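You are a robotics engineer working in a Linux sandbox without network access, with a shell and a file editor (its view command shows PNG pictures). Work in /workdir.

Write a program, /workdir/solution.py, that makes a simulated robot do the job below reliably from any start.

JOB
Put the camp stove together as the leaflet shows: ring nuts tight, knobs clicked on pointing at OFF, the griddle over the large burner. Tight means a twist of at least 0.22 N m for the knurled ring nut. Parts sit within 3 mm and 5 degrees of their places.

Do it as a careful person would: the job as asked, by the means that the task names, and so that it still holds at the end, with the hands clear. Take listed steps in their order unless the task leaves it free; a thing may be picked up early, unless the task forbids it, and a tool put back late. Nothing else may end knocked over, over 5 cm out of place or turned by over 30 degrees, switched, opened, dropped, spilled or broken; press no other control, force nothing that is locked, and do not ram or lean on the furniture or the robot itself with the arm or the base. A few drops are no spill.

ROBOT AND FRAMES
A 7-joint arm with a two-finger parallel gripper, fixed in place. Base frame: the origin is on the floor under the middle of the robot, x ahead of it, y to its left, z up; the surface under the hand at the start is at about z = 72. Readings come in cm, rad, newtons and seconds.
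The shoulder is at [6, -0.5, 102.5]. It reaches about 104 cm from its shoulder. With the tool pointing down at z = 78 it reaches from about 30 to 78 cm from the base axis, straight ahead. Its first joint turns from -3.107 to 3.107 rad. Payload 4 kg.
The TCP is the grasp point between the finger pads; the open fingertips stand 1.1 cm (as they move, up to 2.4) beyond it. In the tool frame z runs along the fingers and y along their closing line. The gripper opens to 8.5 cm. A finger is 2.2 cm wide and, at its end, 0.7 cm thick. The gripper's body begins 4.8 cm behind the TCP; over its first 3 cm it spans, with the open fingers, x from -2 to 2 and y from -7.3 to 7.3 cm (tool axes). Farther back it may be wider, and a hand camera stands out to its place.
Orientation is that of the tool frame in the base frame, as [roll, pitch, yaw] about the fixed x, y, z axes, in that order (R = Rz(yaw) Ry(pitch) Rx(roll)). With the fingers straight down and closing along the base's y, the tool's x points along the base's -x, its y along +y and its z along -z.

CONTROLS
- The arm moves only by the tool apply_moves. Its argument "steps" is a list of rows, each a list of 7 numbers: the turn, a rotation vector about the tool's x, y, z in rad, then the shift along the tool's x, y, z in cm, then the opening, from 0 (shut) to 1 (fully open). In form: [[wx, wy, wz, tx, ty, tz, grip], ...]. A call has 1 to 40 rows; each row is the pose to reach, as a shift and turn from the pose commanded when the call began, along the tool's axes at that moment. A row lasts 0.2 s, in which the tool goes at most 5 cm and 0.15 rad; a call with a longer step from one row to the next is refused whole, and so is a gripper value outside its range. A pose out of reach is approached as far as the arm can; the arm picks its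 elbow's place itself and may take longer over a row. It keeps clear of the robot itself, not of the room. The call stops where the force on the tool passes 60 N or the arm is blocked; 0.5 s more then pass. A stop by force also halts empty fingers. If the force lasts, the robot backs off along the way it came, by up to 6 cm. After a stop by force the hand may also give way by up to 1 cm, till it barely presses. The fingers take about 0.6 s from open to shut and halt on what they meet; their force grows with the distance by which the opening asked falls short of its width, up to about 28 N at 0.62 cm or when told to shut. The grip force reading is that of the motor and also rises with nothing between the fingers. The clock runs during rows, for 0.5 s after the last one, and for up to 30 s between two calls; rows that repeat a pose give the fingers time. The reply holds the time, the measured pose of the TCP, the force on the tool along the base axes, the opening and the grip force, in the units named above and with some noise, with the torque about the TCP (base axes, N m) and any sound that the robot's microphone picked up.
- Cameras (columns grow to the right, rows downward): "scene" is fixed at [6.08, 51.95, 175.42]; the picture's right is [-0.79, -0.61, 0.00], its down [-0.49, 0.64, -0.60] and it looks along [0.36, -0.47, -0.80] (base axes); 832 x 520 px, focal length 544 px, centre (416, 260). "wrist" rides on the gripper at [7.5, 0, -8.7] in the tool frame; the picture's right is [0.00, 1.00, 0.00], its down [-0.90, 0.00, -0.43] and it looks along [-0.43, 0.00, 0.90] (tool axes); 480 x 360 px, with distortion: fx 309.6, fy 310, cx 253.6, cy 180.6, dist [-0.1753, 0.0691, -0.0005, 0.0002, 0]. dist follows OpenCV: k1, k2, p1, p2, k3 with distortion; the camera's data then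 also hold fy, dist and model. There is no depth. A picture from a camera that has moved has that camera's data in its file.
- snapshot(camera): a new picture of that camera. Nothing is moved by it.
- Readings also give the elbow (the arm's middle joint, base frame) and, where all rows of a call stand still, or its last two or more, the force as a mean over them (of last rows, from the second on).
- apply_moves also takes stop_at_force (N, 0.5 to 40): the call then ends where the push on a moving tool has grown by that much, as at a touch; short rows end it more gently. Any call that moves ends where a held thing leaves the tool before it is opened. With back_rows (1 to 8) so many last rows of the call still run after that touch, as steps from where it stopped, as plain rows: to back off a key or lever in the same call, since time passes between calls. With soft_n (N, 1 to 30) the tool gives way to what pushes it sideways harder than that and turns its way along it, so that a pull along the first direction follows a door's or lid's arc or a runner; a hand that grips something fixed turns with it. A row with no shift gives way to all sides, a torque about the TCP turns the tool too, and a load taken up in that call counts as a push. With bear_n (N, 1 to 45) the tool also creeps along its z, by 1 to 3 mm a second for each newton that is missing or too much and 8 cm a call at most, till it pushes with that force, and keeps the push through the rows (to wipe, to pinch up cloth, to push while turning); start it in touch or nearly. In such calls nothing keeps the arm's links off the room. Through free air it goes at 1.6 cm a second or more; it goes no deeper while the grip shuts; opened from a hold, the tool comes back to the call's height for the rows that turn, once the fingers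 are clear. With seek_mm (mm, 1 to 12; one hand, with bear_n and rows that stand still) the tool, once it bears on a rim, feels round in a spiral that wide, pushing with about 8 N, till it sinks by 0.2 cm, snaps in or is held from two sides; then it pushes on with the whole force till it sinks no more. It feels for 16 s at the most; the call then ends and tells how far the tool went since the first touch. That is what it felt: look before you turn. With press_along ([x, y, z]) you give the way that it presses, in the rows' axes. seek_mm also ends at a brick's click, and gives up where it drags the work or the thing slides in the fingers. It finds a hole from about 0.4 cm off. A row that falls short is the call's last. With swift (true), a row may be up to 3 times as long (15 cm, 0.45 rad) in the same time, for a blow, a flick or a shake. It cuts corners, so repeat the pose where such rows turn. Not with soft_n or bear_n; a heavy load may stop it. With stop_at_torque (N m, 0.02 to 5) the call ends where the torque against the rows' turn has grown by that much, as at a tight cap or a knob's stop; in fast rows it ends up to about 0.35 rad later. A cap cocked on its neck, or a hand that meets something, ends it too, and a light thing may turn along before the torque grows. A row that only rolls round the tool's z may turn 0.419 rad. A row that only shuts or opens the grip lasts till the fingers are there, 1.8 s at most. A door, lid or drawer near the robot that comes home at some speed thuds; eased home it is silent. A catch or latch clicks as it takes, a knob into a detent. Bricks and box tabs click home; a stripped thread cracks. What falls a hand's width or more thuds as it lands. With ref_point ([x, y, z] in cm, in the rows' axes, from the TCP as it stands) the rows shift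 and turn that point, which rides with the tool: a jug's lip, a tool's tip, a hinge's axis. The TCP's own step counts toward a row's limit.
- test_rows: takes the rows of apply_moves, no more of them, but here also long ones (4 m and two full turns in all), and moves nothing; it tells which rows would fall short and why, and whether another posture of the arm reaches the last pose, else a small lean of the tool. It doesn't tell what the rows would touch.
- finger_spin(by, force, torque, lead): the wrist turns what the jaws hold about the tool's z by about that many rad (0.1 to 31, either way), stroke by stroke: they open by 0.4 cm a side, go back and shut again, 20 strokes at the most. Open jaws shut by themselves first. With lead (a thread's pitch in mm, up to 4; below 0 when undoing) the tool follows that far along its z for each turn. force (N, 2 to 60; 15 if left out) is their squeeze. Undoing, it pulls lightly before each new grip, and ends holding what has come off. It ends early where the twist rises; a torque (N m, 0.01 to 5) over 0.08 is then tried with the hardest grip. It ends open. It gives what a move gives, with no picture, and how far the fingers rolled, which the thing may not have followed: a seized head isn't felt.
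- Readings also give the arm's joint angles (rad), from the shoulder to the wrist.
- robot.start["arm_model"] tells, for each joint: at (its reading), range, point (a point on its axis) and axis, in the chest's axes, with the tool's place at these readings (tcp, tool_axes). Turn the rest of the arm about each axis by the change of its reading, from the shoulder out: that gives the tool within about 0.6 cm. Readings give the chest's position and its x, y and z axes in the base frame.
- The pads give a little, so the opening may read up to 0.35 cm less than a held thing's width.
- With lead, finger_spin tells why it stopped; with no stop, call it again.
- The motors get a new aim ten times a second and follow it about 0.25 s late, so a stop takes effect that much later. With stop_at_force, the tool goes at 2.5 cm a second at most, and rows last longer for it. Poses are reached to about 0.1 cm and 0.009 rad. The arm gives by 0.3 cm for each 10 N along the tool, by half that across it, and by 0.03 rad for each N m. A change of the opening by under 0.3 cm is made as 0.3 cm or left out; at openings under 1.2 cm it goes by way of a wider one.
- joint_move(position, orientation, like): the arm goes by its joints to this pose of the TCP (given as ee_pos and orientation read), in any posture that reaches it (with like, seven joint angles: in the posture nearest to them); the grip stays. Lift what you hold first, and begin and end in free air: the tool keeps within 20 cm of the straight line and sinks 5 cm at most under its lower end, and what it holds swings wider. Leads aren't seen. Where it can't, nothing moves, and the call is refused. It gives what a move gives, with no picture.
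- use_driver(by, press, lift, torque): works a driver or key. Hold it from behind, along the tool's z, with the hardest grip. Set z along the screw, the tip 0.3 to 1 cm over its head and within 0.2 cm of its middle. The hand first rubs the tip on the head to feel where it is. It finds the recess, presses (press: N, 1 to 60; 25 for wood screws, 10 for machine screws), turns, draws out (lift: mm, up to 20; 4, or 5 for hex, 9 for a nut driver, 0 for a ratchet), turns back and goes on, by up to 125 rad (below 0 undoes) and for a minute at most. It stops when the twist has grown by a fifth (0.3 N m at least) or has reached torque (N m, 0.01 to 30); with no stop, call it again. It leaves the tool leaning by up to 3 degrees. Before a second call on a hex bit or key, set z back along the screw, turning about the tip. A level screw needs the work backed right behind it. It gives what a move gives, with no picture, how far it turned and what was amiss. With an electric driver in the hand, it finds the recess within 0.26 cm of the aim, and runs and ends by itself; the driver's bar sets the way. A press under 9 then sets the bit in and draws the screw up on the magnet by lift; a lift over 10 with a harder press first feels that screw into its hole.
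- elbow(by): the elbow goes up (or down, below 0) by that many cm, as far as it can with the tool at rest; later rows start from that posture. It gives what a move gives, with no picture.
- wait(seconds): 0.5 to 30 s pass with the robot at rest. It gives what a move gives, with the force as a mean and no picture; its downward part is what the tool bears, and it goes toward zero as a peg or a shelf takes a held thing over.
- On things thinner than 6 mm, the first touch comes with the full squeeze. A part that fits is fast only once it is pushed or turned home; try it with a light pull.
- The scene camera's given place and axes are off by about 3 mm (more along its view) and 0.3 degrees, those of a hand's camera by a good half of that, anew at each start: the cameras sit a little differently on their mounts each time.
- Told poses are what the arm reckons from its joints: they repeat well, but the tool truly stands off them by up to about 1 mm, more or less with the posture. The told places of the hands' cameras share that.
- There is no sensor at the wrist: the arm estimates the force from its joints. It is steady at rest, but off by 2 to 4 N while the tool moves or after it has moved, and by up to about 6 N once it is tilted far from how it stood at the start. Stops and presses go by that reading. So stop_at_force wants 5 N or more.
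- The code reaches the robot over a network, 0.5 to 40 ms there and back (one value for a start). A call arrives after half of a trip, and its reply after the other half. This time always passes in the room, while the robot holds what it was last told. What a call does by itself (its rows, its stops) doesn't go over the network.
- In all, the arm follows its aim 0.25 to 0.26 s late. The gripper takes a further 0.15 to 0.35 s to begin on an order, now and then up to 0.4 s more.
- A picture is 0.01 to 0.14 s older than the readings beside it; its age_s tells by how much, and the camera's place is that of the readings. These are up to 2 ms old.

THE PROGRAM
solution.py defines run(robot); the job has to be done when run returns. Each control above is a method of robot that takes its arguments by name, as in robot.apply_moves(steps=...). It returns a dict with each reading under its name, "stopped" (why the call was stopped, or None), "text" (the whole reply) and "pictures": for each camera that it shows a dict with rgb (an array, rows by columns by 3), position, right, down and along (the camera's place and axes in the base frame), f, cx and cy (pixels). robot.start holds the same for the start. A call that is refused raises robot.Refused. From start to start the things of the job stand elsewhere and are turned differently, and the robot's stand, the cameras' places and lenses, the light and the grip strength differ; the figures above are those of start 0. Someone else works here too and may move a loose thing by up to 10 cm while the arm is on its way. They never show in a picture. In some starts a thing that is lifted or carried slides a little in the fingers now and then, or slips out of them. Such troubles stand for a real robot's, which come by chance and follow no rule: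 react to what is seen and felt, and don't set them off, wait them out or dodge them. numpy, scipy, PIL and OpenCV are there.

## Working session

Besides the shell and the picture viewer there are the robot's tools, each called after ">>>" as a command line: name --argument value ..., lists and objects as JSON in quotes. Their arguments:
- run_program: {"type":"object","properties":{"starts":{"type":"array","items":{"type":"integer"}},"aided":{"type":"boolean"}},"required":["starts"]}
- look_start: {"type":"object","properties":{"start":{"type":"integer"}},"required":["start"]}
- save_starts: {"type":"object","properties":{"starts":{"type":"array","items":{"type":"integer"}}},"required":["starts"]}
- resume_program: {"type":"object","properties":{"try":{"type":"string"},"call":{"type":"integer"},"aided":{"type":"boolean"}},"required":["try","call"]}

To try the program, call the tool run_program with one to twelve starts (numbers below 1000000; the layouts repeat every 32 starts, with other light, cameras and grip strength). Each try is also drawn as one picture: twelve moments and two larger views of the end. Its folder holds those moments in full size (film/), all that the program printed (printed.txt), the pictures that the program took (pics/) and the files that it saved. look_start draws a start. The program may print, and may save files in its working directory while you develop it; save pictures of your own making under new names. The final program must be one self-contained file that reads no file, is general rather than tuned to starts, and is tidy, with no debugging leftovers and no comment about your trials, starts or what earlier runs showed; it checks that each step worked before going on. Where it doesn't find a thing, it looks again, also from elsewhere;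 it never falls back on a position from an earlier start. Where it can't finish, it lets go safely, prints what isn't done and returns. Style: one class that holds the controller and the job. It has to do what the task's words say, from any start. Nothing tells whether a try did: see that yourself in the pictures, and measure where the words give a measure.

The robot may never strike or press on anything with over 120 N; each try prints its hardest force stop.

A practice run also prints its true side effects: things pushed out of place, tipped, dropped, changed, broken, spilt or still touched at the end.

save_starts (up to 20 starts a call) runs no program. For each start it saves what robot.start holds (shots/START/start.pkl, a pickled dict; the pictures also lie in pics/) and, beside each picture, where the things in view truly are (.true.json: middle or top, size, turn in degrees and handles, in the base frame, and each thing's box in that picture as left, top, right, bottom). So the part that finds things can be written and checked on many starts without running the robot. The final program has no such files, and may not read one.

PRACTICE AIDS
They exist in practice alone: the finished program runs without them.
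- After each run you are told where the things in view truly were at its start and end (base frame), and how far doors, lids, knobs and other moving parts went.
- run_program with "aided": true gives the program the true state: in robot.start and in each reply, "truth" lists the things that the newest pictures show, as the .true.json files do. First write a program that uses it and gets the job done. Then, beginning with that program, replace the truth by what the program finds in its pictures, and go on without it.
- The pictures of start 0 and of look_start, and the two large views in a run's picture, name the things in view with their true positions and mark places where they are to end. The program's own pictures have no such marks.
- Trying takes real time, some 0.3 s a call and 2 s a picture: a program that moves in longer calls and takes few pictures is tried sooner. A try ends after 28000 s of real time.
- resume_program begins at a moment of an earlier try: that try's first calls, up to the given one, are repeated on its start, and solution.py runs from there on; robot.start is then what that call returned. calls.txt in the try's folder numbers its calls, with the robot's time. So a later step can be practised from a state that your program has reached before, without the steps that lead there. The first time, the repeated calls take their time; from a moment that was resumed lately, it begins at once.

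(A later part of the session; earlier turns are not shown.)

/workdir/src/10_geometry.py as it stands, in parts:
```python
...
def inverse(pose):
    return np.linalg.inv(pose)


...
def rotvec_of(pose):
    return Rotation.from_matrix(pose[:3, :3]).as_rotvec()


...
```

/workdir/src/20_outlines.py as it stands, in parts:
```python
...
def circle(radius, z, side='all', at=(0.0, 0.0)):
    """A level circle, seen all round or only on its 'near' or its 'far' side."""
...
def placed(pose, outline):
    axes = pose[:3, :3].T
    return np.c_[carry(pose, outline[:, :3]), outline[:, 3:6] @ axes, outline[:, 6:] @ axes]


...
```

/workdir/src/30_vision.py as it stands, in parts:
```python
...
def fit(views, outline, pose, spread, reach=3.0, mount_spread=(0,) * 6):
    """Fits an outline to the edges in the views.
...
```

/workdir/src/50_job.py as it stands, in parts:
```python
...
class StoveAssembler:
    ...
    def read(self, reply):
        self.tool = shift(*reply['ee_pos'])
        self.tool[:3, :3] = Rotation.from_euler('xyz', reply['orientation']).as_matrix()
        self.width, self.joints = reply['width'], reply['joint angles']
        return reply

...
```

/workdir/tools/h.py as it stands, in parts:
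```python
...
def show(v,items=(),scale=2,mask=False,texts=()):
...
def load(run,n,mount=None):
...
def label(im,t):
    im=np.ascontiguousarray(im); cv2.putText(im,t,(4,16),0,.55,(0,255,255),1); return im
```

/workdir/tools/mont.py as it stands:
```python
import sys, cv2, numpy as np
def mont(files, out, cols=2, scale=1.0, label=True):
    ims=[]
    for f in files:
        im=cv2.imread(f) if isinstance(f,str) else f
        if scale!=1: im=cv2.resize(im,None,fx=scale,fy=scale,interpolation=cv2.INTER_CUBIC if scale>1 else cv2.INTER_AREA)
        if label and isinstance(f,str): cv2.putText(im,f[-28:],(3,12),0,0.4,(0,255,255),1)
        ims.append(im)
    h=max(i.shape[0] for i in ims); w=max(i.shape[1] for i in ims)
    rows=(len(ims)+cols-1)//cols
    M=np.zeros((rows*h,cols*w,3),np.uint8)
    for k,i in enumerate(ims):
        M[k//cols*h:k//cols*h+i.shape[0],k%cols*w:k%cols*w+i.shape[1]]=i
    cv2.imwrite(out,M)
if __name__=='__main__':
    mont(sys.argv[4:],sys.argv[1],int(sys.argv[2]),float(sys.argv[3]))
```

```bash
cd /workdir; grep -h -A16 -E "STEP 1[567]" runs/022_start13[0134]/log.txt | grep -E "press|seat|STEP|shield r" | cut -c1-200; cat tools/v.py tools/z.py | head -40
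```

```text
[ 343  921.9] STEP 15 short wind shield
[ 347  936.9]   shield r58 az53 roll-2.32 lean[13. -3.] m0.90 s0.73 [0.03 0.02 0.  ] [ 0.  -0.   0.1] [-0.07  0.11  0.  ] [0.  0.  0.1] 
[ 361  959.1]   press 12.0 gap -0.00 xy [-0.08 -0.01] no stop [-0.9, -0.7, 9.7]
[ 368  968.5]   shield r50 az72 roll1.63 lean[-0.  0.] m0.76 s0.77 [-0.05  0.3   0.02] [ 1.4  0.  -0. ] [0.05 0.17 0.02] [ 0.  0. -0.] 
[ 368  968.5]   seat m0.76 s0.77 [-0.05  0.3   0.02] [ 1.4  0.  -0. ] 
[ 368  968.5] STEP 16 short wind shield
[ 372  978.9]   shield r58 az38 roll-2.29 lean[ 6. -1.] m0.90 s0.82 [-0.04  0.02  0.  ] [ 0.1 -0.  -0.3] [0.06 0.3  0.  ] [ 0.   0.  -0.3] 
[ 386 1001.3]   press 12.0 gap -0.06 xy [ 0.01 -0.01] no stop [-0.5, 0.7, 9.5]
[ 393 1012.4]   shield r50 az32 roll-0.83 lean[-0.  0.] m0.84 s0.77 [-0.02 -0.27  0.02] [-1.6  0.   0.2] [ 0.08 -0.12  0.02] [0.  0.  0.2] 
[ 393 1012.4]   seat m0.84 s0.77 [-0.02 -0.27  0.02] [-1.6  0.   0.2] 
[ 393 1012.4] STEP 17 long wind shield
[ 397 1027.1]   shield r59 az44 roll-2.39 lean[ 7. -0.] m0.50 s0.70 [ 0.08 -0.18  0.02] [-1.1  0.   0.3] [-0.02  0.72  0.02] [0.  0.  0.3] 
[ 411 1046.7]   press 12.0 gap 0.01 xy [ 0.05 -0.05] no stop [0.3, -2.5, 9.0]
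[ 418 1066.0]   shield r47 az49 roll-2.23 lean[13. -3.] m0.76 s0.79 [0.05 0.05 0.01] [0.6 0.  0.1] [-0.05 -0.5   0.01] [0.  0.  0.1] 
[ 418 1066.0]   seat m0.76 s0.79 [0.05 0.05 0.01] [0.6 0.  0.1] 
[ 436 1099.0] STEP 15 short wind shield
[ 440 1110.0]   shield r54 az10 roll-2.37 lean[13. -3.] m0.81 s0.80 [-0.05  0.05 -0.01] [-0.1 -0.   0. ] [-0.05  0.06 -0.01] [0. 0. 0.] 
[ 454 1131.7]   press 12.0 gap 0.05 xy [0.08 0.02] stopped [-1.2, 2.1, 1.3]
[ 460 1139.9]   shield r44 az30 roll1.55 lean[-0.  0.] m0.87 s0.75 [0.05 0.25 0.02] [ 1.3 -0.   0.1] [-0.05  0.13  0.02] [0.  0.  0.1] 
[ 460 1139.9]   seat m0.87 s0.75 [0.05 0.25 0.02] [ 1.3 -0.   0.1] 
[ 460 1139.9] STEP 16 short wind shield
[ 464 1150.4]   shield r54 az-6 roll-2.32 lean[ 6. -1.] m0.90 s0.81 [-0.05  0.03  0.01] [ 0.  -0.  -0.3] [0.05 0.12 0.01] [ 0.   0.  -0.3] 
[ 478 1172.7]   press 12.0 gap -0.00 xy [ 0.12 -0.01] no stop [1.3, 1.2, 9.5]
[ 485 1183.7]   shield r43 az-16 roll-0.79 lean[-0.  1.] m0.84 s0.77 [ 0.05 -0.19  0.02] [-1.5 -0.   0.1] [ 0.05 -0.16  0.02] [0.  0.  0.1] 
[ 485 1183.7]   seat m0.84 s0.77 [ 0.05 -0.19  0.02] [-1.5 -0.   0.1] 
[ 485 1183.7] STEP 17 long wind shield
[ 489 1198.3]   shield r55 az1 roll-2.43 lean[ 6. -1.] m0.53 s0.68 [ 0.01 -0.28  0.01] [-0.7 -0.   0. ] [0.01 0.28 0.01] [0. 0. 0.] 
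[ 503 1219.1]   press 12.0 gap 0.03 xy [0.08 0.03] no stop [-2.4, -1.2, 8.0]
[ 510 1239.0]   shield r40 az4 roll-2.24 lean[13. -3.] m0.82 s0.83 [-0.06 -0.33  0.04] [-2.1 -0.  -0.1] [-0.06  0.25  0.04] [ 0.   0.  -0.1] 
[ 510 1239.0]   seat m0.82 s0.83 [-0.06 -0.33  0.04] [-2.1 -0.  -0.1] 
[ 324  953.1] STEP 15 short wind shield
[ 328  963.5]   shield r63 az57 roll-2.27 lean[12. -3.] m0.82 s0.74 [0.01 0.   0.01] [0. 0. 0.] [ 0.21 -0.3   0.01] [0. 0. 0.] 
[ 342  985.8]   press 12.0 gap -0.01 xy [-0.05  0.  ] no stop [0.1, -2.9, 6.9]
[ 349  995.0]   shield r59 az77 roll1.52 lean[-0.  0.] m0.90 s0.79 [0.01 0.01 0.01] [ 0.4 -0.  -0. ] [0.11 0.28 0.01] [ 0.  0. -0.] 
[ 349  995.0]   seat m0.90 s0.79 [0.01 0.01 0.01] [ 0.4 -0.  -0. ] 
[ 349  995.0] STEP 16 short wind shield
[ 353 1005.6]   shield r63 az43 roll-2.27 lean[ 6. -0.] m0.76 s0.78 [ 0.04 -0.03 -0.  ] [-0.1 -0.   0. ] [ 0.34 -0.22 -0.  ] [0. 0. 0.] 
[ 367 1027.7]   press 12.0 gap -0.05 xy [-0.03 -0.06] no stop [-2.2, -4.3, 7.2]
[ 374 1037.4]   shield r50 az49 roll2.01 lean[-0.  0.] m0.83 s0.78 [-0.02  0.25  0.02] [ 1.5  0.  -0.1] [-0.02  0.11  0.02] [ 0.   0.  -0.1] 
[ 374 1037.4]   seat m0.83 s0.78 [-0.02  0.25  0.02] [ 1.5  0.  -0.1] 
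[ 374 1037.4] STEP 17 long wind shield
[ 378 1047.6]   shield r64 az48 roll-2.36 lean[ 6. -0.] m0.87 s0.68 [ 0.01 -0.2   0.02] [-1.2  0.   0.5] [0.31 0.1  0.02] [0.  0.  0.5] 
[ 392 1067.5]   press 12.0 gap 0.01 xy [ 0.12 -0.03] no stop [2.1, -3.6, 6.0]
[ 399 1087.3]   shield r53 az58 roll-2.40 lean[12. -3.] m0.86 s0.84 [ 0.03 -0.13  0.02] [-0.8 -0.   0.1] [ 0.03 -0.06  0.02] [0.  0.  0.1] 
[ 399 1087.3]   seat m0.86 s0.84 [ 0.03 -0.13  0.02] [-0.8 -0.   0.1] 
[ 329  888.7] STEP 15 short wind shield
[ 333  899.6]   shield r57 az5 roll-2.40 lean[12. -3.] m0.77 s0.78 [-0.03  0.06 -0.01] [-0.2  0.   0.4] [-0.23  0.18 -0.01] [0.  0.  0.4] 
[ 347  921.4]   press 12.0 gap -0.00 xy [0.01 0.04] no stop [-3.4, 0.4, 10.8]
[ 354  930.7]   shield r46 az24 roll1.64 lean[-0.  0.] m0.73 s0.76 [-0.01 -0.12 -0.01] [-0.3 -0.   0.1] [ 0.19 -0.   -0.01] [0.  0.  0.1] 
[ 354  930.7]   seat m0.73 s0.76 [-0.01 -0.12 -0.01] [-0.3 -0.   0.1] 
[ 354  930.7] STEP 16 short wind shield
[ 358  941.5]   shield r56 az-10 roll-2.36 lean[ 7. -0.] m0.87 s0.78 [-0.03  0.01  0.  ] [ 0.  -0.   0.4] [-0.03  0.31  0.  ] [0.  0.  0.4] 
[ 372  963.8]   press 12.0 gap 0.03 xy [-0.03  0.  ] no stop [-3.2, 0.8, 9.2]
[ 379  974.6]   shield r48 az-19 roll-0.75 lean[-0.  0.] m0.84 s0.77 [ 0.   -0.2   0.02] [-1.6 -0.  -0.2] [ 0.   -0.07  0.02] [ 0.   0.  -0.2] 
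[ 379  974.6]   seat m0.84 s0.77 [ 0.   -0.2   0.02] [-1.6 -0.  -0.2] 
[ 379  974.6] STEP 17 long wind shield
[ 383  988.6]   shield r57 az-4 roll-2.24 lean[13. -3.] m0.73 s0.72 [ 0.05 -0.06  0.02] [-0.6  0.   0.8] [-0.15  0.19  0.02] [0.  0.  0.8] 
[ 397 1008.6]   press 12.0 gap 0.03 xy [0.02 0.04] no stop [-1.7, 2.0, 7.6]
[ 404 1028.2]   shield r44 az-1 roll-2.40 lean[ 6. -0.] m0.81 s0.75 [-0.03  0.01  0.01] [-0.1 -0.   0.2] [0.07 0.02 0.01] [0.  0.  0.2] 
[ 404 1028.2]   seat m0.81 s0.75 [-0.03  0.01  0.01] [-0.1 -0.   0.2] 
# v.py cols scale run:n ...   shows pictures with the model drawn in
exec(open('/workdir/tools/h.py').read())
ims=[]
for a in sys.argv[3:]:
    run,ns=a.split(':')
    for n in ns.split(','):
        n=max(k for k in metas(run) if k<=int(n)); v=load(run,int(n)); j=v.job; items=[]
        if os.environ.get('O','1')=='1':
            items=[placed(p.pose,p.kind.outline) for p in j.loose_parts()+j.shields]
            if j.held is not None: items.append(placed(v.tool@j.held.pose,j.held.kind.outline))
        ims.append(label(show(v,items,float(sys.argv[2])),f"{run[4:]} {n} {v.m['where']}"))
mont(ims,'/workdir/tmp/a.png',int(sys.argv[1]),1)
# z.py cols zoom half run:n[@u,v] ...  crops
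exec(open('/workdir/tools/h.py').read())
ims=[]; z=float(sys.argv[2]); h=int(sys.argv[3])
for a in sys.argv[4:]:
    a,_,at=a.partition('@'); run,ns=a.split(':')
    for n in ns.split(','):
        n=max(k for k in metas(run) if k<=int(n)); v=load(run,n); j=v.job; items=[]
        if os.environ.get('O','1')=='1' and j.held is not None: items.append(placed(v.tool@j.held.pose,j.held.kind.outline))
        u,w=map(int,at.split(',')) if at else (253,220)
        im=show(v,items,z); im=cv2.copyMakeBorder(im,*[int(h*z)]*4,0)[int(w*z):int((w+2*h)*z),int(u*z):int((u+2*h)*z)]
        ims.append(label(im,f"{run[4:]} {n}"))
mont(ims,'/workdir/tmp/a.png',int(sys.argv[1]),1)
```

```bash
cd /workdir; python3 tools/v.py 3 1.2 022_start132:352,358,360,385,397 022_start134:345; grep -n "STEP 3" -A24 runs/022_start133/log.txt | grep -E "spin|STOP|STEP" | cut -c1-250; ls runs/022_start132 runs/022_start132/film
```

```text
41:[  99  359.8] STEP 3 ring nut
51-[ 117  446.9] spin 15.708 [37.37, 41.42, 80.42] [0.06, -0.18, 0.0]
52-[ 118  507.1] spin 12.566 [37.39, 41.39, 80.13] [0.08, 0.02, -0.24]
53-[ 119  574.3] spin 10.612 [37.44, 41.34, 79.95] [0.25, 0.06, -0.13]
54-[ 120  643.0] spin 5.69 [37.55, 41.24, 80.09] [0.11, -0.18, -0.19]
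55-[ 121  655.0] STOP finger_spin the twist at the wrist rose to the torque asked for w 4.97 F [0.5, -0.7, -0.4]
56-[ 121  655.0] spin 0.017 [37.54, 41.22, 80.08] [0.38, 0.4, -0.11]
57-[ 122  656.7] STEP 4 large burner cup
runs/022_start132:
calls.txt
film
film.png
log.txt
meta.pkl
pics
printed.txt
solution.py

runs/022_start132/film:
00_0s.png
01_25s.png
02_43s.png
03_95s.png
04_126s.png
05_154s.png
06_197s.png
07_379s.png
08_592s.png
09_732s.png
10_861s.png
11_1023s.png
```

View /workdir/tmp/a.png

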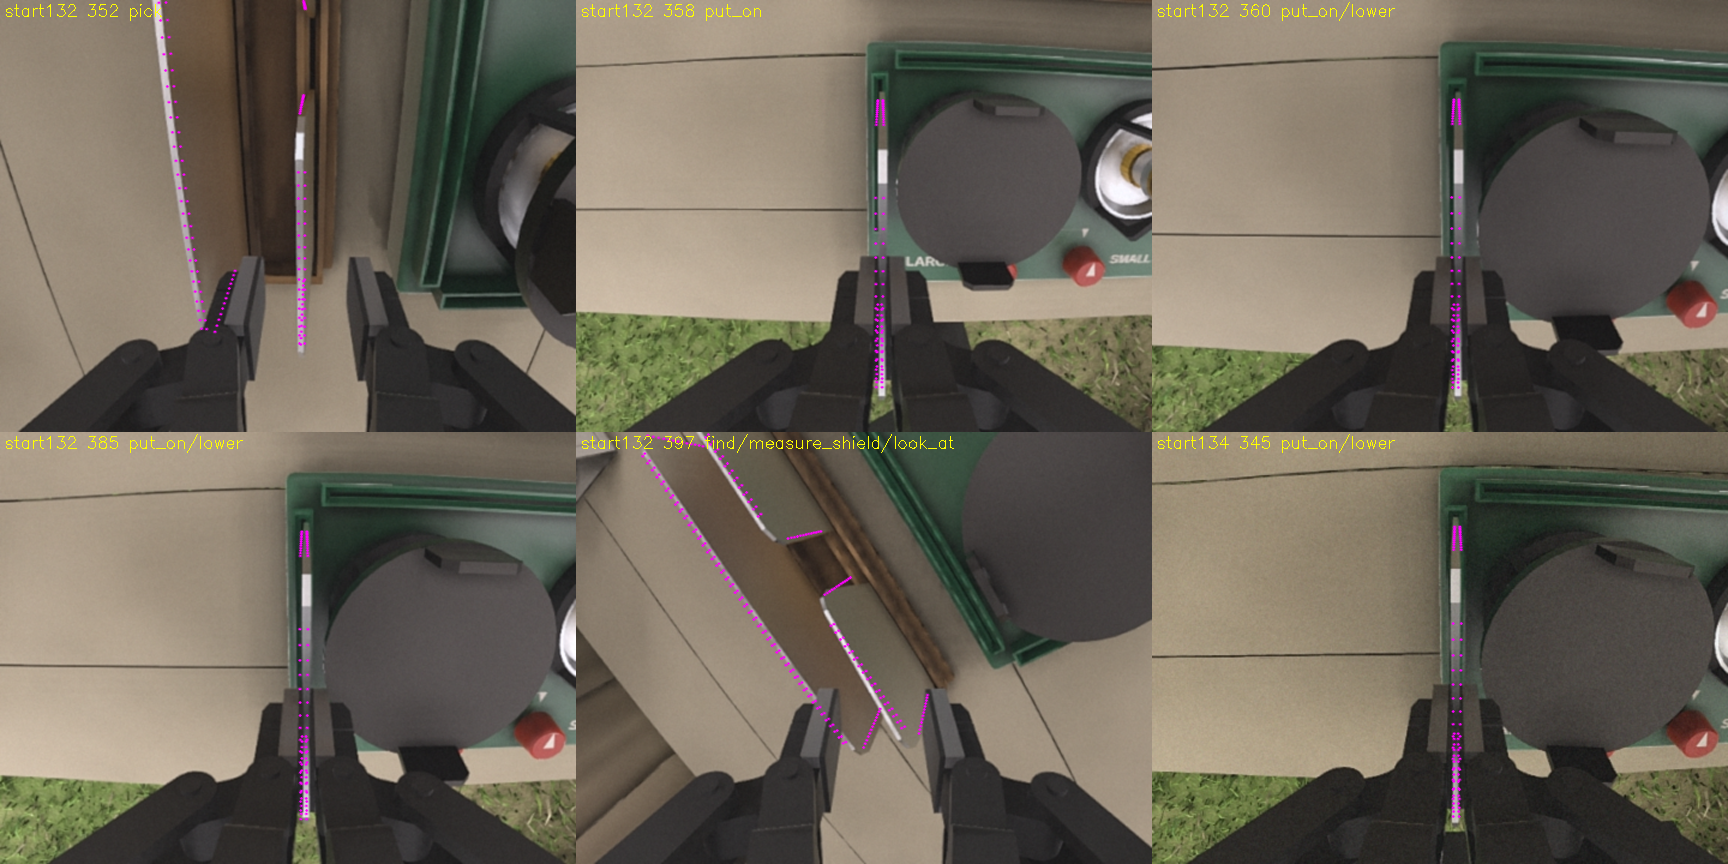

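```bash
cd /workdir; for s in 134 136 133; do grep -h -A13 -E "STEP 14" runs/022_start$s/log.txt | cut -c1-230; done
```

```text
[ 309  862.2] STEP 14 griddle
[ 309  862.2]   plan r49 az35 roll0.88 lean[-0. -0.] room 5.00 cpu 0.1
[ 311  865.7]   confirm m0.61 s0.92 [0.07 0.1  0.  ] [0. 0. 0.] 
[ 311  865.7]   plan r50 az35 roll0.88 lean[-0.  0.] room 5.00 cpu 0.1
[ 313  868.1]   confirm m0.57 s0.77 [0.05 0.02 0.  ] [0.  0.  1.5] 
[ 318  873.9]   picked w 0.4 [0.43, 0.64] vs plan [0.08 0.38 0.01] [-0.4 -0.6  4.6] free [-0.02 -0.05 -0.03] [-1.4  0.2  0. ]
[ 320  878.7]   hold SLID m0.54 | m0.49 [-0.08 -0.07 -0.13] [-0.6  0.2 -0. ] w 0.4 
[ 320  878.7]   follow r39 az13 roll1.25 lean[ 1. -0.] m0.85 s0.39 [0.01 0.06 0.  ] [ 0.  0. -0.]
[ 322  880.5]   hold SLID m0.45 | m0.51 [ 0.16  0.02 -0.66] [ 9.9 -0.6 -0.1] w 0.4 
[ 324  881.9]   hold  m0.55 | m0.50  w 0.4 
[ 326  885.9]   press 6.0 gap -0.32 xy [0.01 0.07] no stop [-2.1, 1.7, 1.1]
[ 329  888.7]   seat m0.71 s0.95 [ 0.03  0.01 -0.01] [ 0.3 -0.1 -4.5] 
[ 329  888.7] STEP 15 short wind shield
[ 333  899.6]   shield r57 az5 roll-2.40 lean[12. -3.] m0.77 s0.78 [-0.03  0.06 -0.01] [-0.2  0.   0.4] [-0.23  0.18 -0.01] [0.  0.  0.4] 
[ 306  864.0] STEP 14 griddle
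[ 306  864.0]   plan r56 az85 roll0.43 lean[-0.  0.] room 5.00 cpu 0.0
[ 308  867.6]   confirm m0.57 s0.91 [0.09 0.04 0.  ] [0.  0.  0.2] 
[ 308  867.6]   plan r56 az85 roll0.43 lean[-0. -0.] room 5.00 cpu 0.0
[ 310  869.8]   confirm m0.57 s0.77 [ 0.01 -0.01  0.  ] [0.  0.  0.1] 
[ 315  875.5]   picked w 0.4 [0.47, 0.54] vs plan [0.15 0.29 0.  ] [-0.2  0.1  3.2] free [ 0.   -0.02 -0.01] [-0.8  0.6  0. ]
[ 317  880.4]   hold SLID m0.37 | m0.39 [-0.13 -0.64 -1.02] [-11.3   0.8  -0.1] w 0.4 
[ 317  880.4]   follow r49 az65 roll1.17 lean[ 0. -0.] m0.86 s0.46 [ 0.05  0.01 -0.  ] [0.  0.  0.1]
[ 319  882.1]   hold  m0.38 | m0.31  w 0.4 
[ 321  886.0]   press 6.0 gap -0.25 xy [-0.04  0.04] no stop [-1.1, 1.9, 1.4]
[ 324  889.3]   seat m0.75 s0.94 [-0.09  0.01 -0.01] [-0.  -0.  -2.8] 
[ 324  889.3] STEP 15 short wind shield
[ 328  900.5]   shield r63 az58 roll-2.43 lean[13. -2.] m0.80 s0.79 [-0.05  0.04  0.  ] [ 0.3 -0.   0. ] [0.05 0.12 0.  ] [0. 0. 0.] 
[ 328  900.5]   plan r67 az58 roll-1.82 lean[-0.  0.] room 1.09 cpu 0.1
[ 306  927.1] STEP 14 griddle
[ 306  927.1]   plan r59 az88 roll0.82 lean[-0.  0.] room 5.00 cpu 0.0
[ 308  931.3]   confirm m0.68 s0.92 [0.06 0.14 0.  ] [ 0.   0.  -0.2] 
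[ 308  931.3]   plan r59 az88 roll0.81 lean[-0. -0.] room 5.00 cpu 0.0
[ 310  933.7]   confirm m0.71 s0.78 [0.04 0.01 0.  ] [0.  0.  0.3] 
[ 315  939.3]   picked w 0.41 [0.76, 0.77] vs plan [ 0.08  0.08 -0.01] [ 0.   0.3 -0.9] free [ 0.02 -0.01 -0.05] [-0.2 -0.1 -0. ]
[ 317  944.4]   hold SLID m0.76 | m0.57 [-0.04 -0.02 -0.13] [ 0.   0.8 -0.1] w 0.41 
[ 317  944.4]   follow r51 az70 roll1.16 lean[-0. -0.] m0.89 s0.47 [ 0.1   0.02 -0.  ] [ 0.   0.  -0.1]
[ 319  946.2]   hold  m0.69 | m0.57  w 0.41 
[ 321  950.3]   press 6.0 gap -0.00 xy [ 0.01 -0.08] stopped [0.5, -2.2, -2.5]
[ 324  953.1]   seat m0.74 s0.94 [ 0.06 -0.02  0.07] [-0.3 -0.4  1.7] 
[ 324  953.1] STEP 15 short wind shield
[ 328  963.5]   shield r63 az57 roll-2.27 lean[12. -3.] m0.82 s0.74 [0.01 0.   0.01] [0. 0. 0.] [ 0.21 -0.3   0.01] [0. 0. 0.] 
[ 328  963.5]   plan r66 az57 roll-1.68 lean[-0. -0.] room 1.50 cpu 0.1
```

```bash
cd /workdir; python3 tools/v.py 3 1.3 022_start134:313,317,320,322,329 022_start136:317
```

```text
(no output)
```

View /workdir/tmp/a.png

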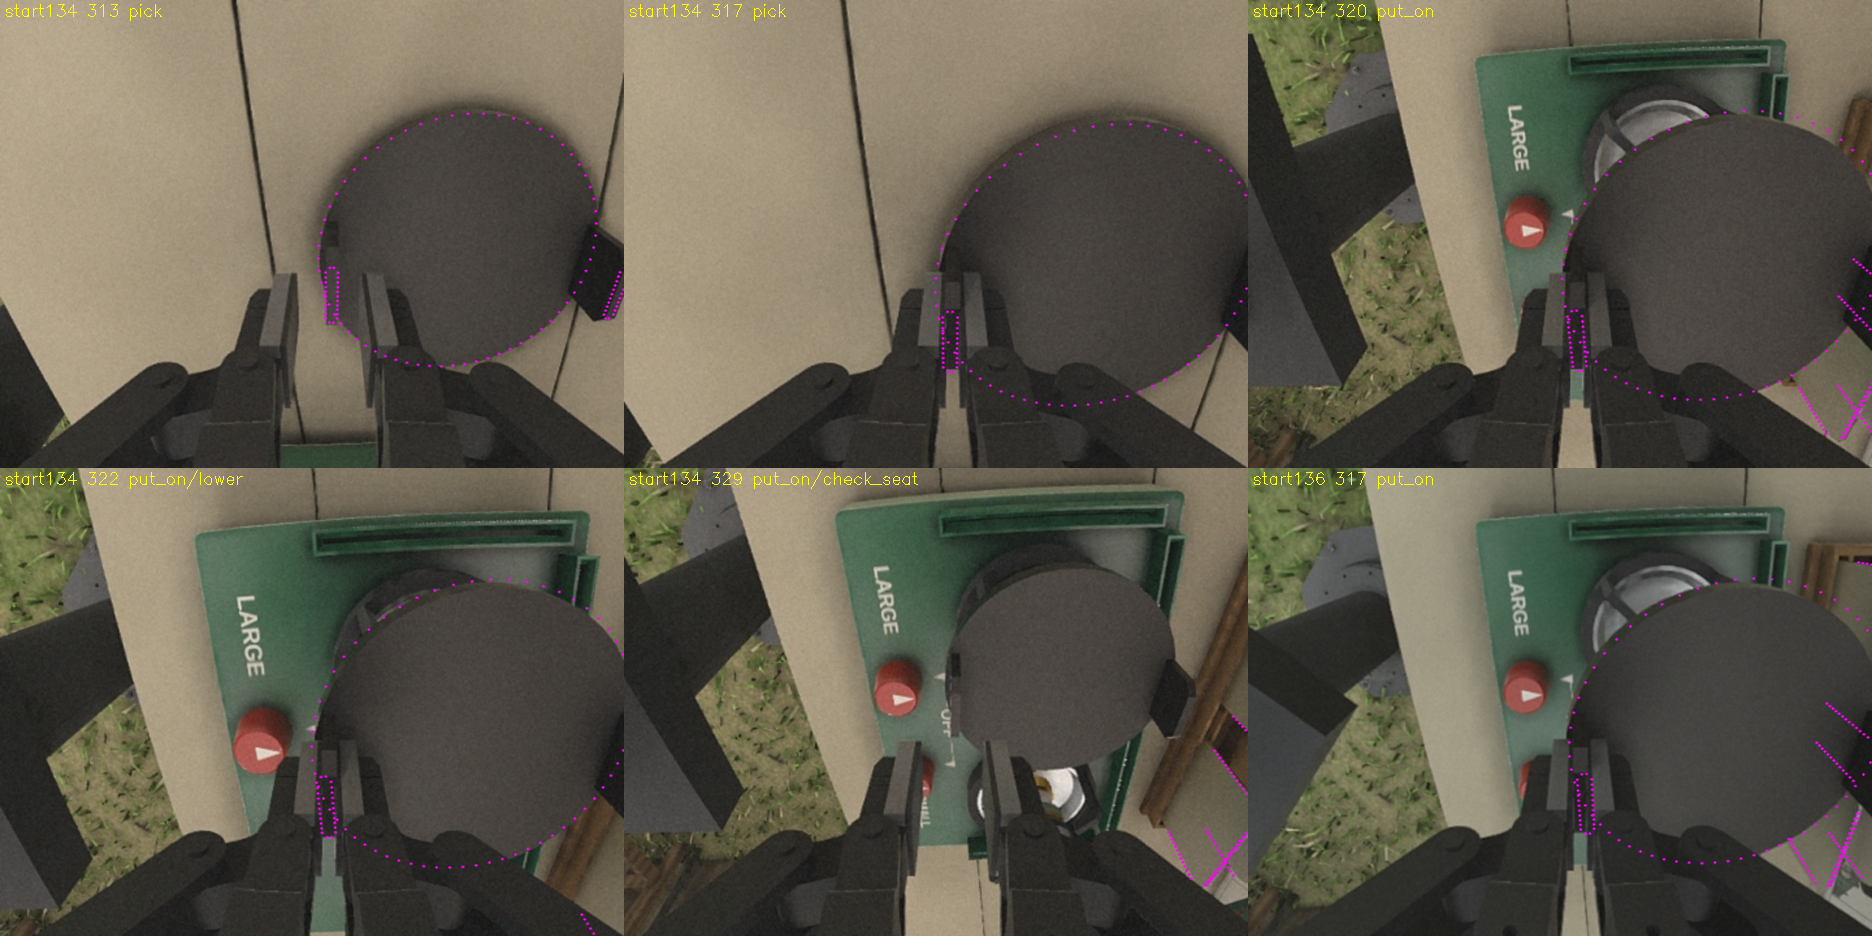

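```bash
cd /workdir; cat > tmp/g.py <<'E'
exec(open('/workdir/tools/h.py').read())
ims=[]
for run,n in (('022_start134',317),('022_start134',320),('022_start134',322),('022_start136',317),('022_start133',317),('022_start133',319)):
    v=load(run,n); j=v.job
    pose=v.tool@j.held.grasp.held
    o=np.vstack([circle(5.7,1.0),circle(5.7,0.0,'near')])
    f=fit([v],o,pose,(0.1,0.2,0.05,0.01,0.01,0),4.0)
    print(run,n,f.match,(inverse(pose)@f.pose)[:3,3],np.degrees(rotvec_of(inverse(pose)@f.pose)))
    im=show(v,[placed(f.pose,o[::2])],3)[220:700,680:1440]
    im=np.clip((im/255.)**0.6*255,0,255).astype(np.uint8)
    ims.append(label(im,f'{run} {n}'))
mont(ims,'/workdir/tmp/a.png',2,1)
E
python3 tmp/g.py
```

```text
022_start134 317 0.6844341473458939 [0.09 0.12 0.  ] [ 0.08  0.09 -0.  ]
022_start134 320 0.6672924975324784 [ 0.05  0.14 -0.04] [ 0.27  0.44 -0.  ]
022_start134 322 0.593141226434741 [ 0.06  0.11 -0.02] [-0.07  0.24 -0.  ]
022_start136 317 0.6971071787709094 [-0.02 -0.   -0.05] [ 0.05  0.53 -0.  ]
022_start133 317 0.6755889013433751 [ 0.05  0.07 -0.02] [-0.28  0.05  0.  ]
022_start133 319 0.5980306408515113 [ 0.05  0.14 -0.02] [-0.18  0.15 -0.  ]
```

View /workdir/tmp/a.png

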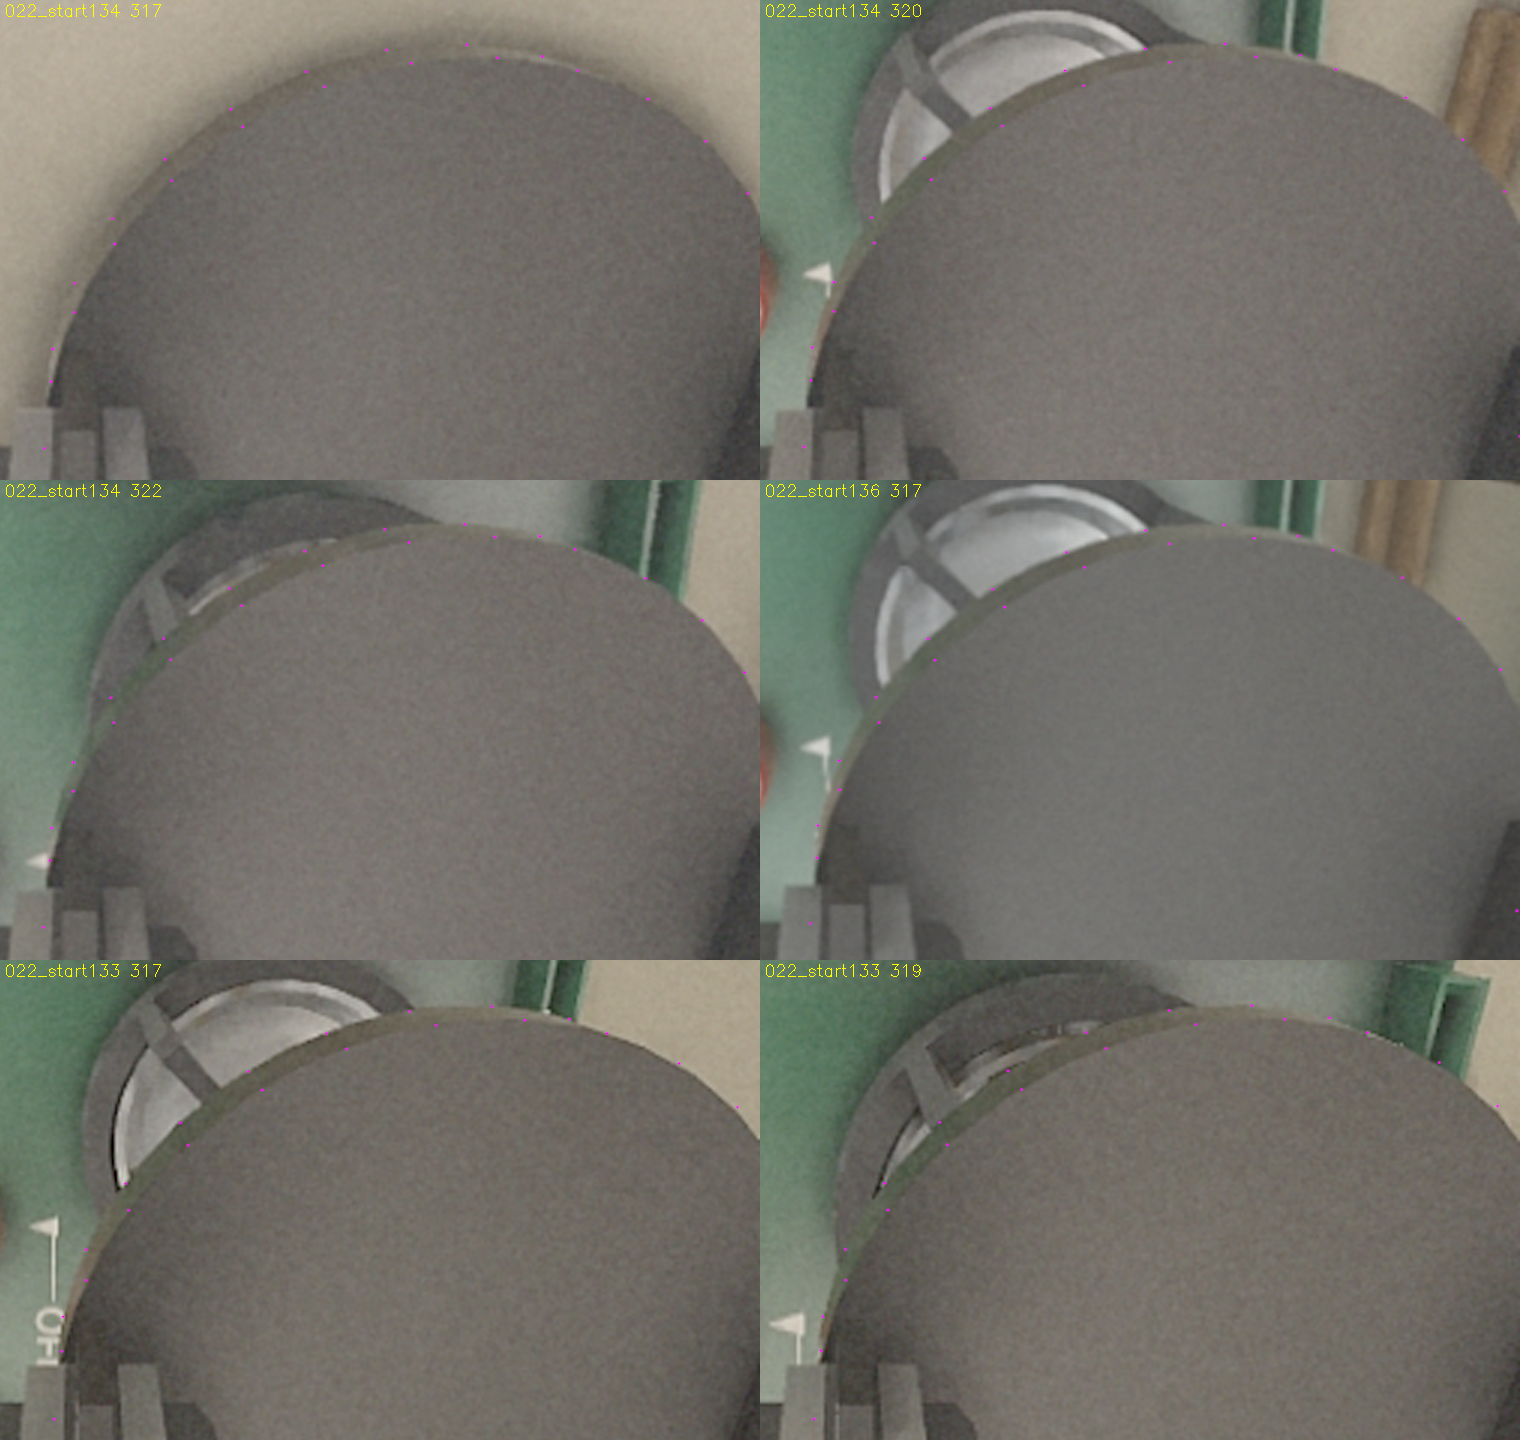

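```bash
cd /workdir; for f in runs/0{1[5-9],2}*/log.txt; do awk -v f=$(basename $(dirname $f)) '/STEP/{s=$0; sub(/.*STEP /,"",s)} /SLID/{print f, s, $0}' $f; done | grep -v griddle | cut -c1-190 | tail -50
```

```text
020_start115 11 pan support [ 300  864.8]   hold SLID m0.38 | m0.60 [-0.35 -0.04 -0.23] [0.  3.3 0. ] w 0.48 
020_start115 12 knob [ 318  895.9]   hold SLID m0.89 | m0.89 | m0.98 [ 0.1   0.06 -0.03] [-0.2 -0.2  0.6] w 3.0 
020_start123 0 drip bowl [  54  107.4]   hold SLID m0.40 | m0.57 [-0.02  0.19 -0.81] [-0.3  2.   0.6] w 0.23 
020_start123 0 drip bowl [  56  109.2]   hold SLID m0.59 | m0.89 [-0.1  -0.22  0.32] [-3.6  0.1 -1. ] w 0.23 
020_start123 1 drip bowl [  74  138.9]   hold SLID m0.40 | m0.84 [ 0.08  0.15 -0.26] [-1.1  1.9  0. ] w 0.44 
020_start123 3 ring nut [ 113  369.0]   hold SLID m0.80 | m0.80 [-0.07  0.15 -0.11] [ 0.8 -1.1 -0. ] w 3.41 
020_start123 4 large burner cup [ 134  585.4]   hold SLID m0.81 | m0.81 [-0.12  0.12 -0.04] [ 0.3 -0.1 -0. ] w 5.2 
020_start123 6 large flame ring [ 204  684.5]   hold SLID m0.50 | m0.89 [-0.15  0.03 -0.02] [-0.5 -0.7 -0. ] w 5.2 
020_start123 8 large burner top [ 240  730.0]   hold SLID m0.77 | m0.87 [-0.04 -0.16 -0.16] [2.  0.5 0. ] w 5.41 
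020_start123 9 small burner top [ 259  757.0]   hold SLID m0.92 | m0.93 [-0.12  0.02 -0.31] [ 0.3  0.1 -0. ] w 3.93 
020_start123 10 pan support [ 277  782.6]   hold SLID m0.26 | m0.48 [-0.04 -1.3  -0.73] [-12.3   0.6  -0.3] w 0.47 
020_start123 10 pan support [ 303  833.0]   hold SLID m0.26 | m0.48 [-1.33  0.07 -0.75] [ 0.5 12.8 -0.2] w 0.47 
020_start123 11 pan support [ 321  859.5]   hold SLID m0.24 | m0.52 [-1.52 -0.02 -0.93] [0.  9.1 0.1] w 0.47 
020_start123 11 pan support [ 323  861.9]   hold SLID m0.54 | m0.63 [ 0.01 -0.01  0.02] [-0.   4.5 -0.1] w 0.47 
022_start129 1 drip bowl [  72  150.9]   hold SLID m0.55 | m0.65 [ 0.04 -0.01 -0.22] [0.3 1.2 0.1] w 0.45 
022_start129 1 drip bowl [  74  152.6]   hold SLID m0.64 | m0.87 [-0.06 -0.02  0.13] [1.3 2.3 0.4] w 0.45 
022_start129 4 large burner cup [ 139  604.6]   hold SLID m0.81 | m0.81 [-0.11 -0.08  0.04] [ 0.2  0.3 -0. ] w 5.12 
022_start129 9 small burner top [ 248  767.2]   hold SLID m0.90 | m0.86 [ 0.03 -0.02 -0.25] [-1.  -1.4 -0. ] w 3.9 
022_start130 0 drip bowl [  52  119.5]   hold SLID m0.74 | m0.75 [-0.02 -0.02 -0.2 ] [-1.5 -0.2 -0.1] w 0.43 
022_start130 1 drip bowl [  70  151.1]   hold SLID m0.62 | m0.85 [ 0.03 -0.   -0.22] [-1.3 -0.8 -0.1] w 0.36 
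022_start130 5 small burner cup [ 150  622.2]   hold SLID m0.85 | m0.84 [ 0.06 -0.05 -0.04] [ 0.9 -0.2  0. ] w 3.79 
022_start130 13 knob [ 301  847.7]   hold SLID m0.92 | m0.91 | m0.97 [ 0.12 -0.02  0.04] [ 0.2 -0.3  0.1] w 3.04 
022_start131 0 drip bowl [  94  210.2]   hold SLID m0.89 | m0.93 [-0.04  0.07 -0.21] [-1.   1.6 -0.1] w 0.36 
022_start131 1 drip bowl [ 121  263.7]   hold SLID m0.90 | m0.88 [ 0.07  0.05 -0.17] [0.6 1.8 0.1] w 0.4 
022_start131 1 drip bowl [ 123  265.5]   hold SLID m0.80 | m0.93 [ 0.16  0.02 -0.36] [0.9 0.7 0.3] w 0.36 
022_start131 4 large burner cup [ 185  714.0]   hold SLID m0.81 | m0.81 [-0.1   0.17 -0.1 ] [ 0.7  0.3 -0. ] w 5.16 
022_start131 7 small flame ring [ 239  791.6]   hold SLID m0.90 | m0.90 [-0.02 -0.   -0.28] [-1.6 -1.5 -0. ] w 3.68 
022_start131 13 knob [ 367  990.6]   hold SLID m0.49 | m0.71 | m0.98 [-0.02 -0.11 -0.15] [ 2.   1.  -5.9] w 2.96 
022_start132 0 drip bowl [  58  119.5]   hold SLID m0.29 | m0.49 [-0.06 -0.1  -0.47] [-0.3  1.7 -0.4] w 0.2 
022_start132 9 small burner top [ 237  730.1]   hold SLID m0.93 | m0.91 [-0.2  -0.13 -0.09] [ 1.4 -1.9 -0. ] w 3.92 
022_start132 9 small burner top [ 239  731.8]   hold SLID m0.59 | m0.63 [-0.17 -0.12 -0.13] [ 4.3 -3.7 -0. ] w 3.92 
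022_start132 9 small burner top [ 241  733.1]   hold SLID m0.60 | m0.70 [ 0.05  0.06 -0.09] [-4.6  4.5  0. ] w 3.92 
022_start132 9 small burner top [ 243  734.3]   hold SLID m0.57 | m0.65 [-0.03 -0.02  0.12] [ 5.6 -4.7  0. ] w 3.92 
022_start132 12 knob [ 295  818.1]   hold SLID m0.64 | m0.65 | m0.96 [-0.   -0.2  -0.22] [-0.4 -0.9  7.8] w 2.97 
022_start132 13 knob [ 315  851.8]   hold SLID m0.87 | m0.88 | m0.94 [-0.05 -0.13 -0.09] [-0.4 -0.1 -0.2] w 2.91 
022_start133 0 drip bowl [  53  114.1]   hold SLID m0.86 | m0.86 [-0.04  0.05 -0.13] [-0.2  2.1  0.1] w 0.41 
022_start133 1 drip bowl [  71  144.7]   hold SLID m0.88 | m0.80 [-0.09  0.01 -0.13] [-0.9  1.8  0.1] w 0.43 
022_start133 4 large burner cup [ 133  674.1]   hold SLID m0.83 | m0.82 [ 0.1  -0.   -0.02] [ 0.1  0.1 -0. ] w 5.16 
022_start133 12 knob [ 277  885.5]   hold SLID m0.92 | m0.92 | m0.98 [0.11 0.15 0.01] [-0.3  0.1  1.7] w 3.08 
022_start133 13 knob [ 297  914.8]   hold SLID m0.96 | m0.96 | m0.99 [-0.05  0.12  0.04] [-0.   0.5 -0. ] w 2.92 
022_start134 0 drip bowl [  52  118.0]   hold SLID m0.94 | m0.89 [ 0.   -0.07 -0.17] [-1.4  2.3 -0. ] w 0.28 
022_start134 1 drip bowl [  70  149.7]   hold SLID m0.39 | m0.88 [-0.06 -0.02 -0.36] [0.3 3.2 0. ] w 0.24 
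022_start134 4 large burner cup [ 137  605.5]   hold SLID m0.83 | m0.83 [ 0.09 -0.05 -0.02] [ 0.3 -0.2  0. ] w 5.16 
022_start134 12 knob [ 282  820.5]   hold SLID m0.89 | m0.90 | m0.98 [-0.    0.15  0.05] [-0.6  0.2  0.8] w 3.0 
022_start134 13 knob [ 301  851.2]   hold SLID m0.61 | m0.89 | m0.98 [ 0.04  0.19 -0.  ] [-0.6  0.1  1.2] w 3.04 
022_start135 1 drip bowl [  70  133.8]   hold SLID m0.47 | m0.56 [-0.04 -0.35 -0.49] [0.5 0.4 0. ] w 0.29 
022_start136 0 drip bowl [  52  114.9]   hold SLID m0.56 | m0.87 [-0.1  -0.   -0.16] [0.9 1.5 0.1] w 0.4 
022_start136 1 drip bowl [  70  147.3]   hold SLID m0.63 | m0.69 [ 0.06 -0.13 -0.06] [1.2 2.5 0.2] w 0.29 
022_start136 11 pan support [ 260  787.8]   hold SLID m0.52 | m0.55 [0.09 0.15 0.15] [-0.4 -0.6  0. ] w 2.08 
022_start136 12 knob [ 279  820.1]   hold SLID m0.89 | m0.89 | m0.97 [-0.09 -0.23 -0.02] [ 0.1 -0.6  1.1] w 2.92 
```

```bash
cd /workdir; grep -E "SLIP|left the tool" runs/*/log.txt | grep -v "^runs/02.*STOP" | grep -v MISHAP | sed 's/runs.//; s/.log.txt//' | cut -c1-170; ls runs | sed 's/_start.*//' | uniq -c | tr '\n' ' '
```

```text
011_start25:[ 106  358.6] SLIP ring nut tool [41.96, 25.9, 82.94] since grip 4.4 moved [ 0.37 11.18  8.29]
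011_start25:[ 106  358.6] STOP apply_moves stopped in row 11: the held thing left the tool; the commanded pose is now the measured one w 2.6 F [0.3, -0.7, -0.2]
018_start36:[ 477 1116.6] SLIP griddle tool [35.96, 58.87, 87.3] since grip 4.5 moved [ 4.53 -4.9  11.68]
018_start36:[ 477 1116.6] STOP apply_moves stopped in row 11: the held thing left the tool; the commanded pose is now the measured one w 0.0 F [-0.7, 1.5, 0.2]
018_start36:[ 477 1116.6]    last stopped in row 11: the held thing left the tool; the commanded pose is now the measured one F [-0.7, 1.5, 0.2] T [-0.35, 0.12, 0.11] w 0
018_start51:[ 364  906.1] SLIP pan support tool [55.76, -11.95, 81.26] since grip 21.4 moved [ 11.49 -59.25   3.64]
018_start51:[ 364  906.1] STOP apply_moves stopped in row 26: the held thing left the tool; the commanded pose is now the measured one w 0.0 F [2.4, 0.0, 1.3]
018_start51:[ 364  906.1]    last stopped in row 26: the held thing left the tool; the commanded pose is now the measured one F [2.4, 0.0, 1.3] T [0.09, 0.32, 0.13] w 0.0
018_start57:[ 323  897.6] SLIP pan support tool [30.78, 42.28, 90.57] since grip 7.0 moved [-13.16  21.26  12.94]
018_start57:[ 323  897.6] STOP apply_moves stopped in row 23: the held thing left the tool; the commanded pose is now the measured one w 0.0 F [1.5, -0.7, -0.8]
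018_start57:[ 323  897.6]    last stopped in row 23: the held thing left the tool; the commanded pose is now the measured one F [1.5, -0.7, -0.8] T [0.16, 0.18, 0.22] w 0
018_start57:[ 376  989.5] SLIP pan support tool [34.82, 35.92, 90.55] since grip 6.1 moved [-4.99 18.16 12.92]
018_start57:[ 376  989.5] STOP apply_moves stopped in row 19: the held thing left the tool; the commanded pose is now the measured one w 0.0 F [1.2, -0.1, -1.1]
018_start57:[ 376  989.5]    last stopped in row 19: the held thing left the tool; the commanded pose is now the measured one F [1.2, -0.1, -1.1] T [0.1, 0.19, 0.13] w 0.
018_start57:[ 832 1746.1] SLIP knob tool [43.16, 27.59, 88.48] since grip 22.9 moved [ 41.88 -33.34  13.45]
018_start57:[ 832 1746.1] STOP apply_moves stopped in row 12: the held thing left the tool; the commanded pose is now the measured one w 2.09 F [1.7, 1.1, -1.2]
018_start57:[ 832 1746.1]    last stopped in row 12: the held thing left the tool; the commanded pose is now the measured one F [1.7, 1.1, -1.2] T [-0.32, 0.54, 0.14] w 2
020_start115:[  51   96.3] SLIP drip bowl tool [71.13, -22.58, 86.98] since grip 3.9 moved [-0.08  0.   12.23]
020_start115:[  51   96.3]    last stopped in row 8: the held thing left the tool; the commanded pose is now the measured one F [1.1, 2.0, -0.7] T [-0.57, 0.29, -0.4] w 0
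020_start115:[  69  125.3] SLIP drip bowl tool [72.69, -19.44, 76.84] since grip 1.6 moved [ 0.02 -0.01  2.04]
020_start115:[  69  125.3]    last stopped in row 5: the held thing left the tool; the commanded pose is now the measured one F [-1.2, 0.9, -0.8] T [-0.34, -0.19, -0.3] w
022_start129:[ 228  730.3] SLIP small burner top tool [61.54, 23.63, 76.89] since grip 1.6 moved [0.01 0.01 2.06]
022_start129:[ 228  730.3]    last stopped in row 5: the held thing left the tool; the commanded pose is now the measured one F [3.0, 2.1, 0.2] T [-0.45, 0.45, -0.09] w 2
022_start130:[ 314  867.9] SLIP griddle tool [17.73, 45.02, 87.43] since grip 4.5 moved [ 7.84 -4.01 11.81]
022_start130:[ 314  867.9]    last stopped in row 12: the held thing left the tool; the commanded pose is now the measured one F [-0.6, 2.0, 0.9] T [-0.41, -0.08, 0.32] w
022_start131:[  53  117.5] SLIP drip bowl tool [58.85, -38.27, 86.77] since grip 4.1 moved [-0.02 -0.02 11.98]
022_start131:[  53  117.5]    last stopped in row 8: the held thing left the tool; the commanded pose is now the measured one F [0.5, -0.5, 3.3] T [-0.06, 0.14, -0.08] w 
022_start131:[  72  161.9] SLIP drip bowl tool [56.09, -17.31, 87.38] since grip 4.7 moved [-0.6   4.36 12.62]
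022_start131:[  72  161.9]    last stopped in row 12: the held thing left the tool; the commanded pose is now the measured one F [-0.7, 0.4, 1.5] T [-0.17, -0.11, -0.2] w
022_start131:[ 291  862.1] SLIP pan support tool [52.07, 47.81, 81.88] since grip 1.2 moved [ 0.05 -0.09  1.09]
022_start131:[ 291  862.1]    last stopped in row 4: the held thing left the tool; the commanded pose is now the measured one F [-2.1, 0.1, 1.6] T [-0.03, -0.32, -0.12] w
022_start131:[ 386 1019.3] SLIP griddle tool [39.8, 26.18, 86.29] since grip 4.1 moved [ 0.44 -1.99 10.7 ]
022_start131:[ 386 1019.3]    last stopped in row 9: the held thing left the tool; the commanded pose is now the measured one F [-1.0, 1.1, 0.6] T [-0.28, 0.15, -0.02] w 
022_start131:[ 405 1050.0] SLIP griddle tool [33.86, 28.04, 82.04] since grip 3.3 moved [-0.03  0.03  6.34]
022_start131:[ 405 1050.0]    last stopped in row 4: the held thing left the tool; the commanded pose is now the measured one F [-0.4, -0.5, -0.9] T [0.11, 0.01, -0.09] w
      1 002       1 004       1 005       1 006       1 007       1 008      12 009       5 010       6 011       1 012       1 013       1 014       1 015       1 016       1 017       6 018       1 019       4 020       1 021       8 022 
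```

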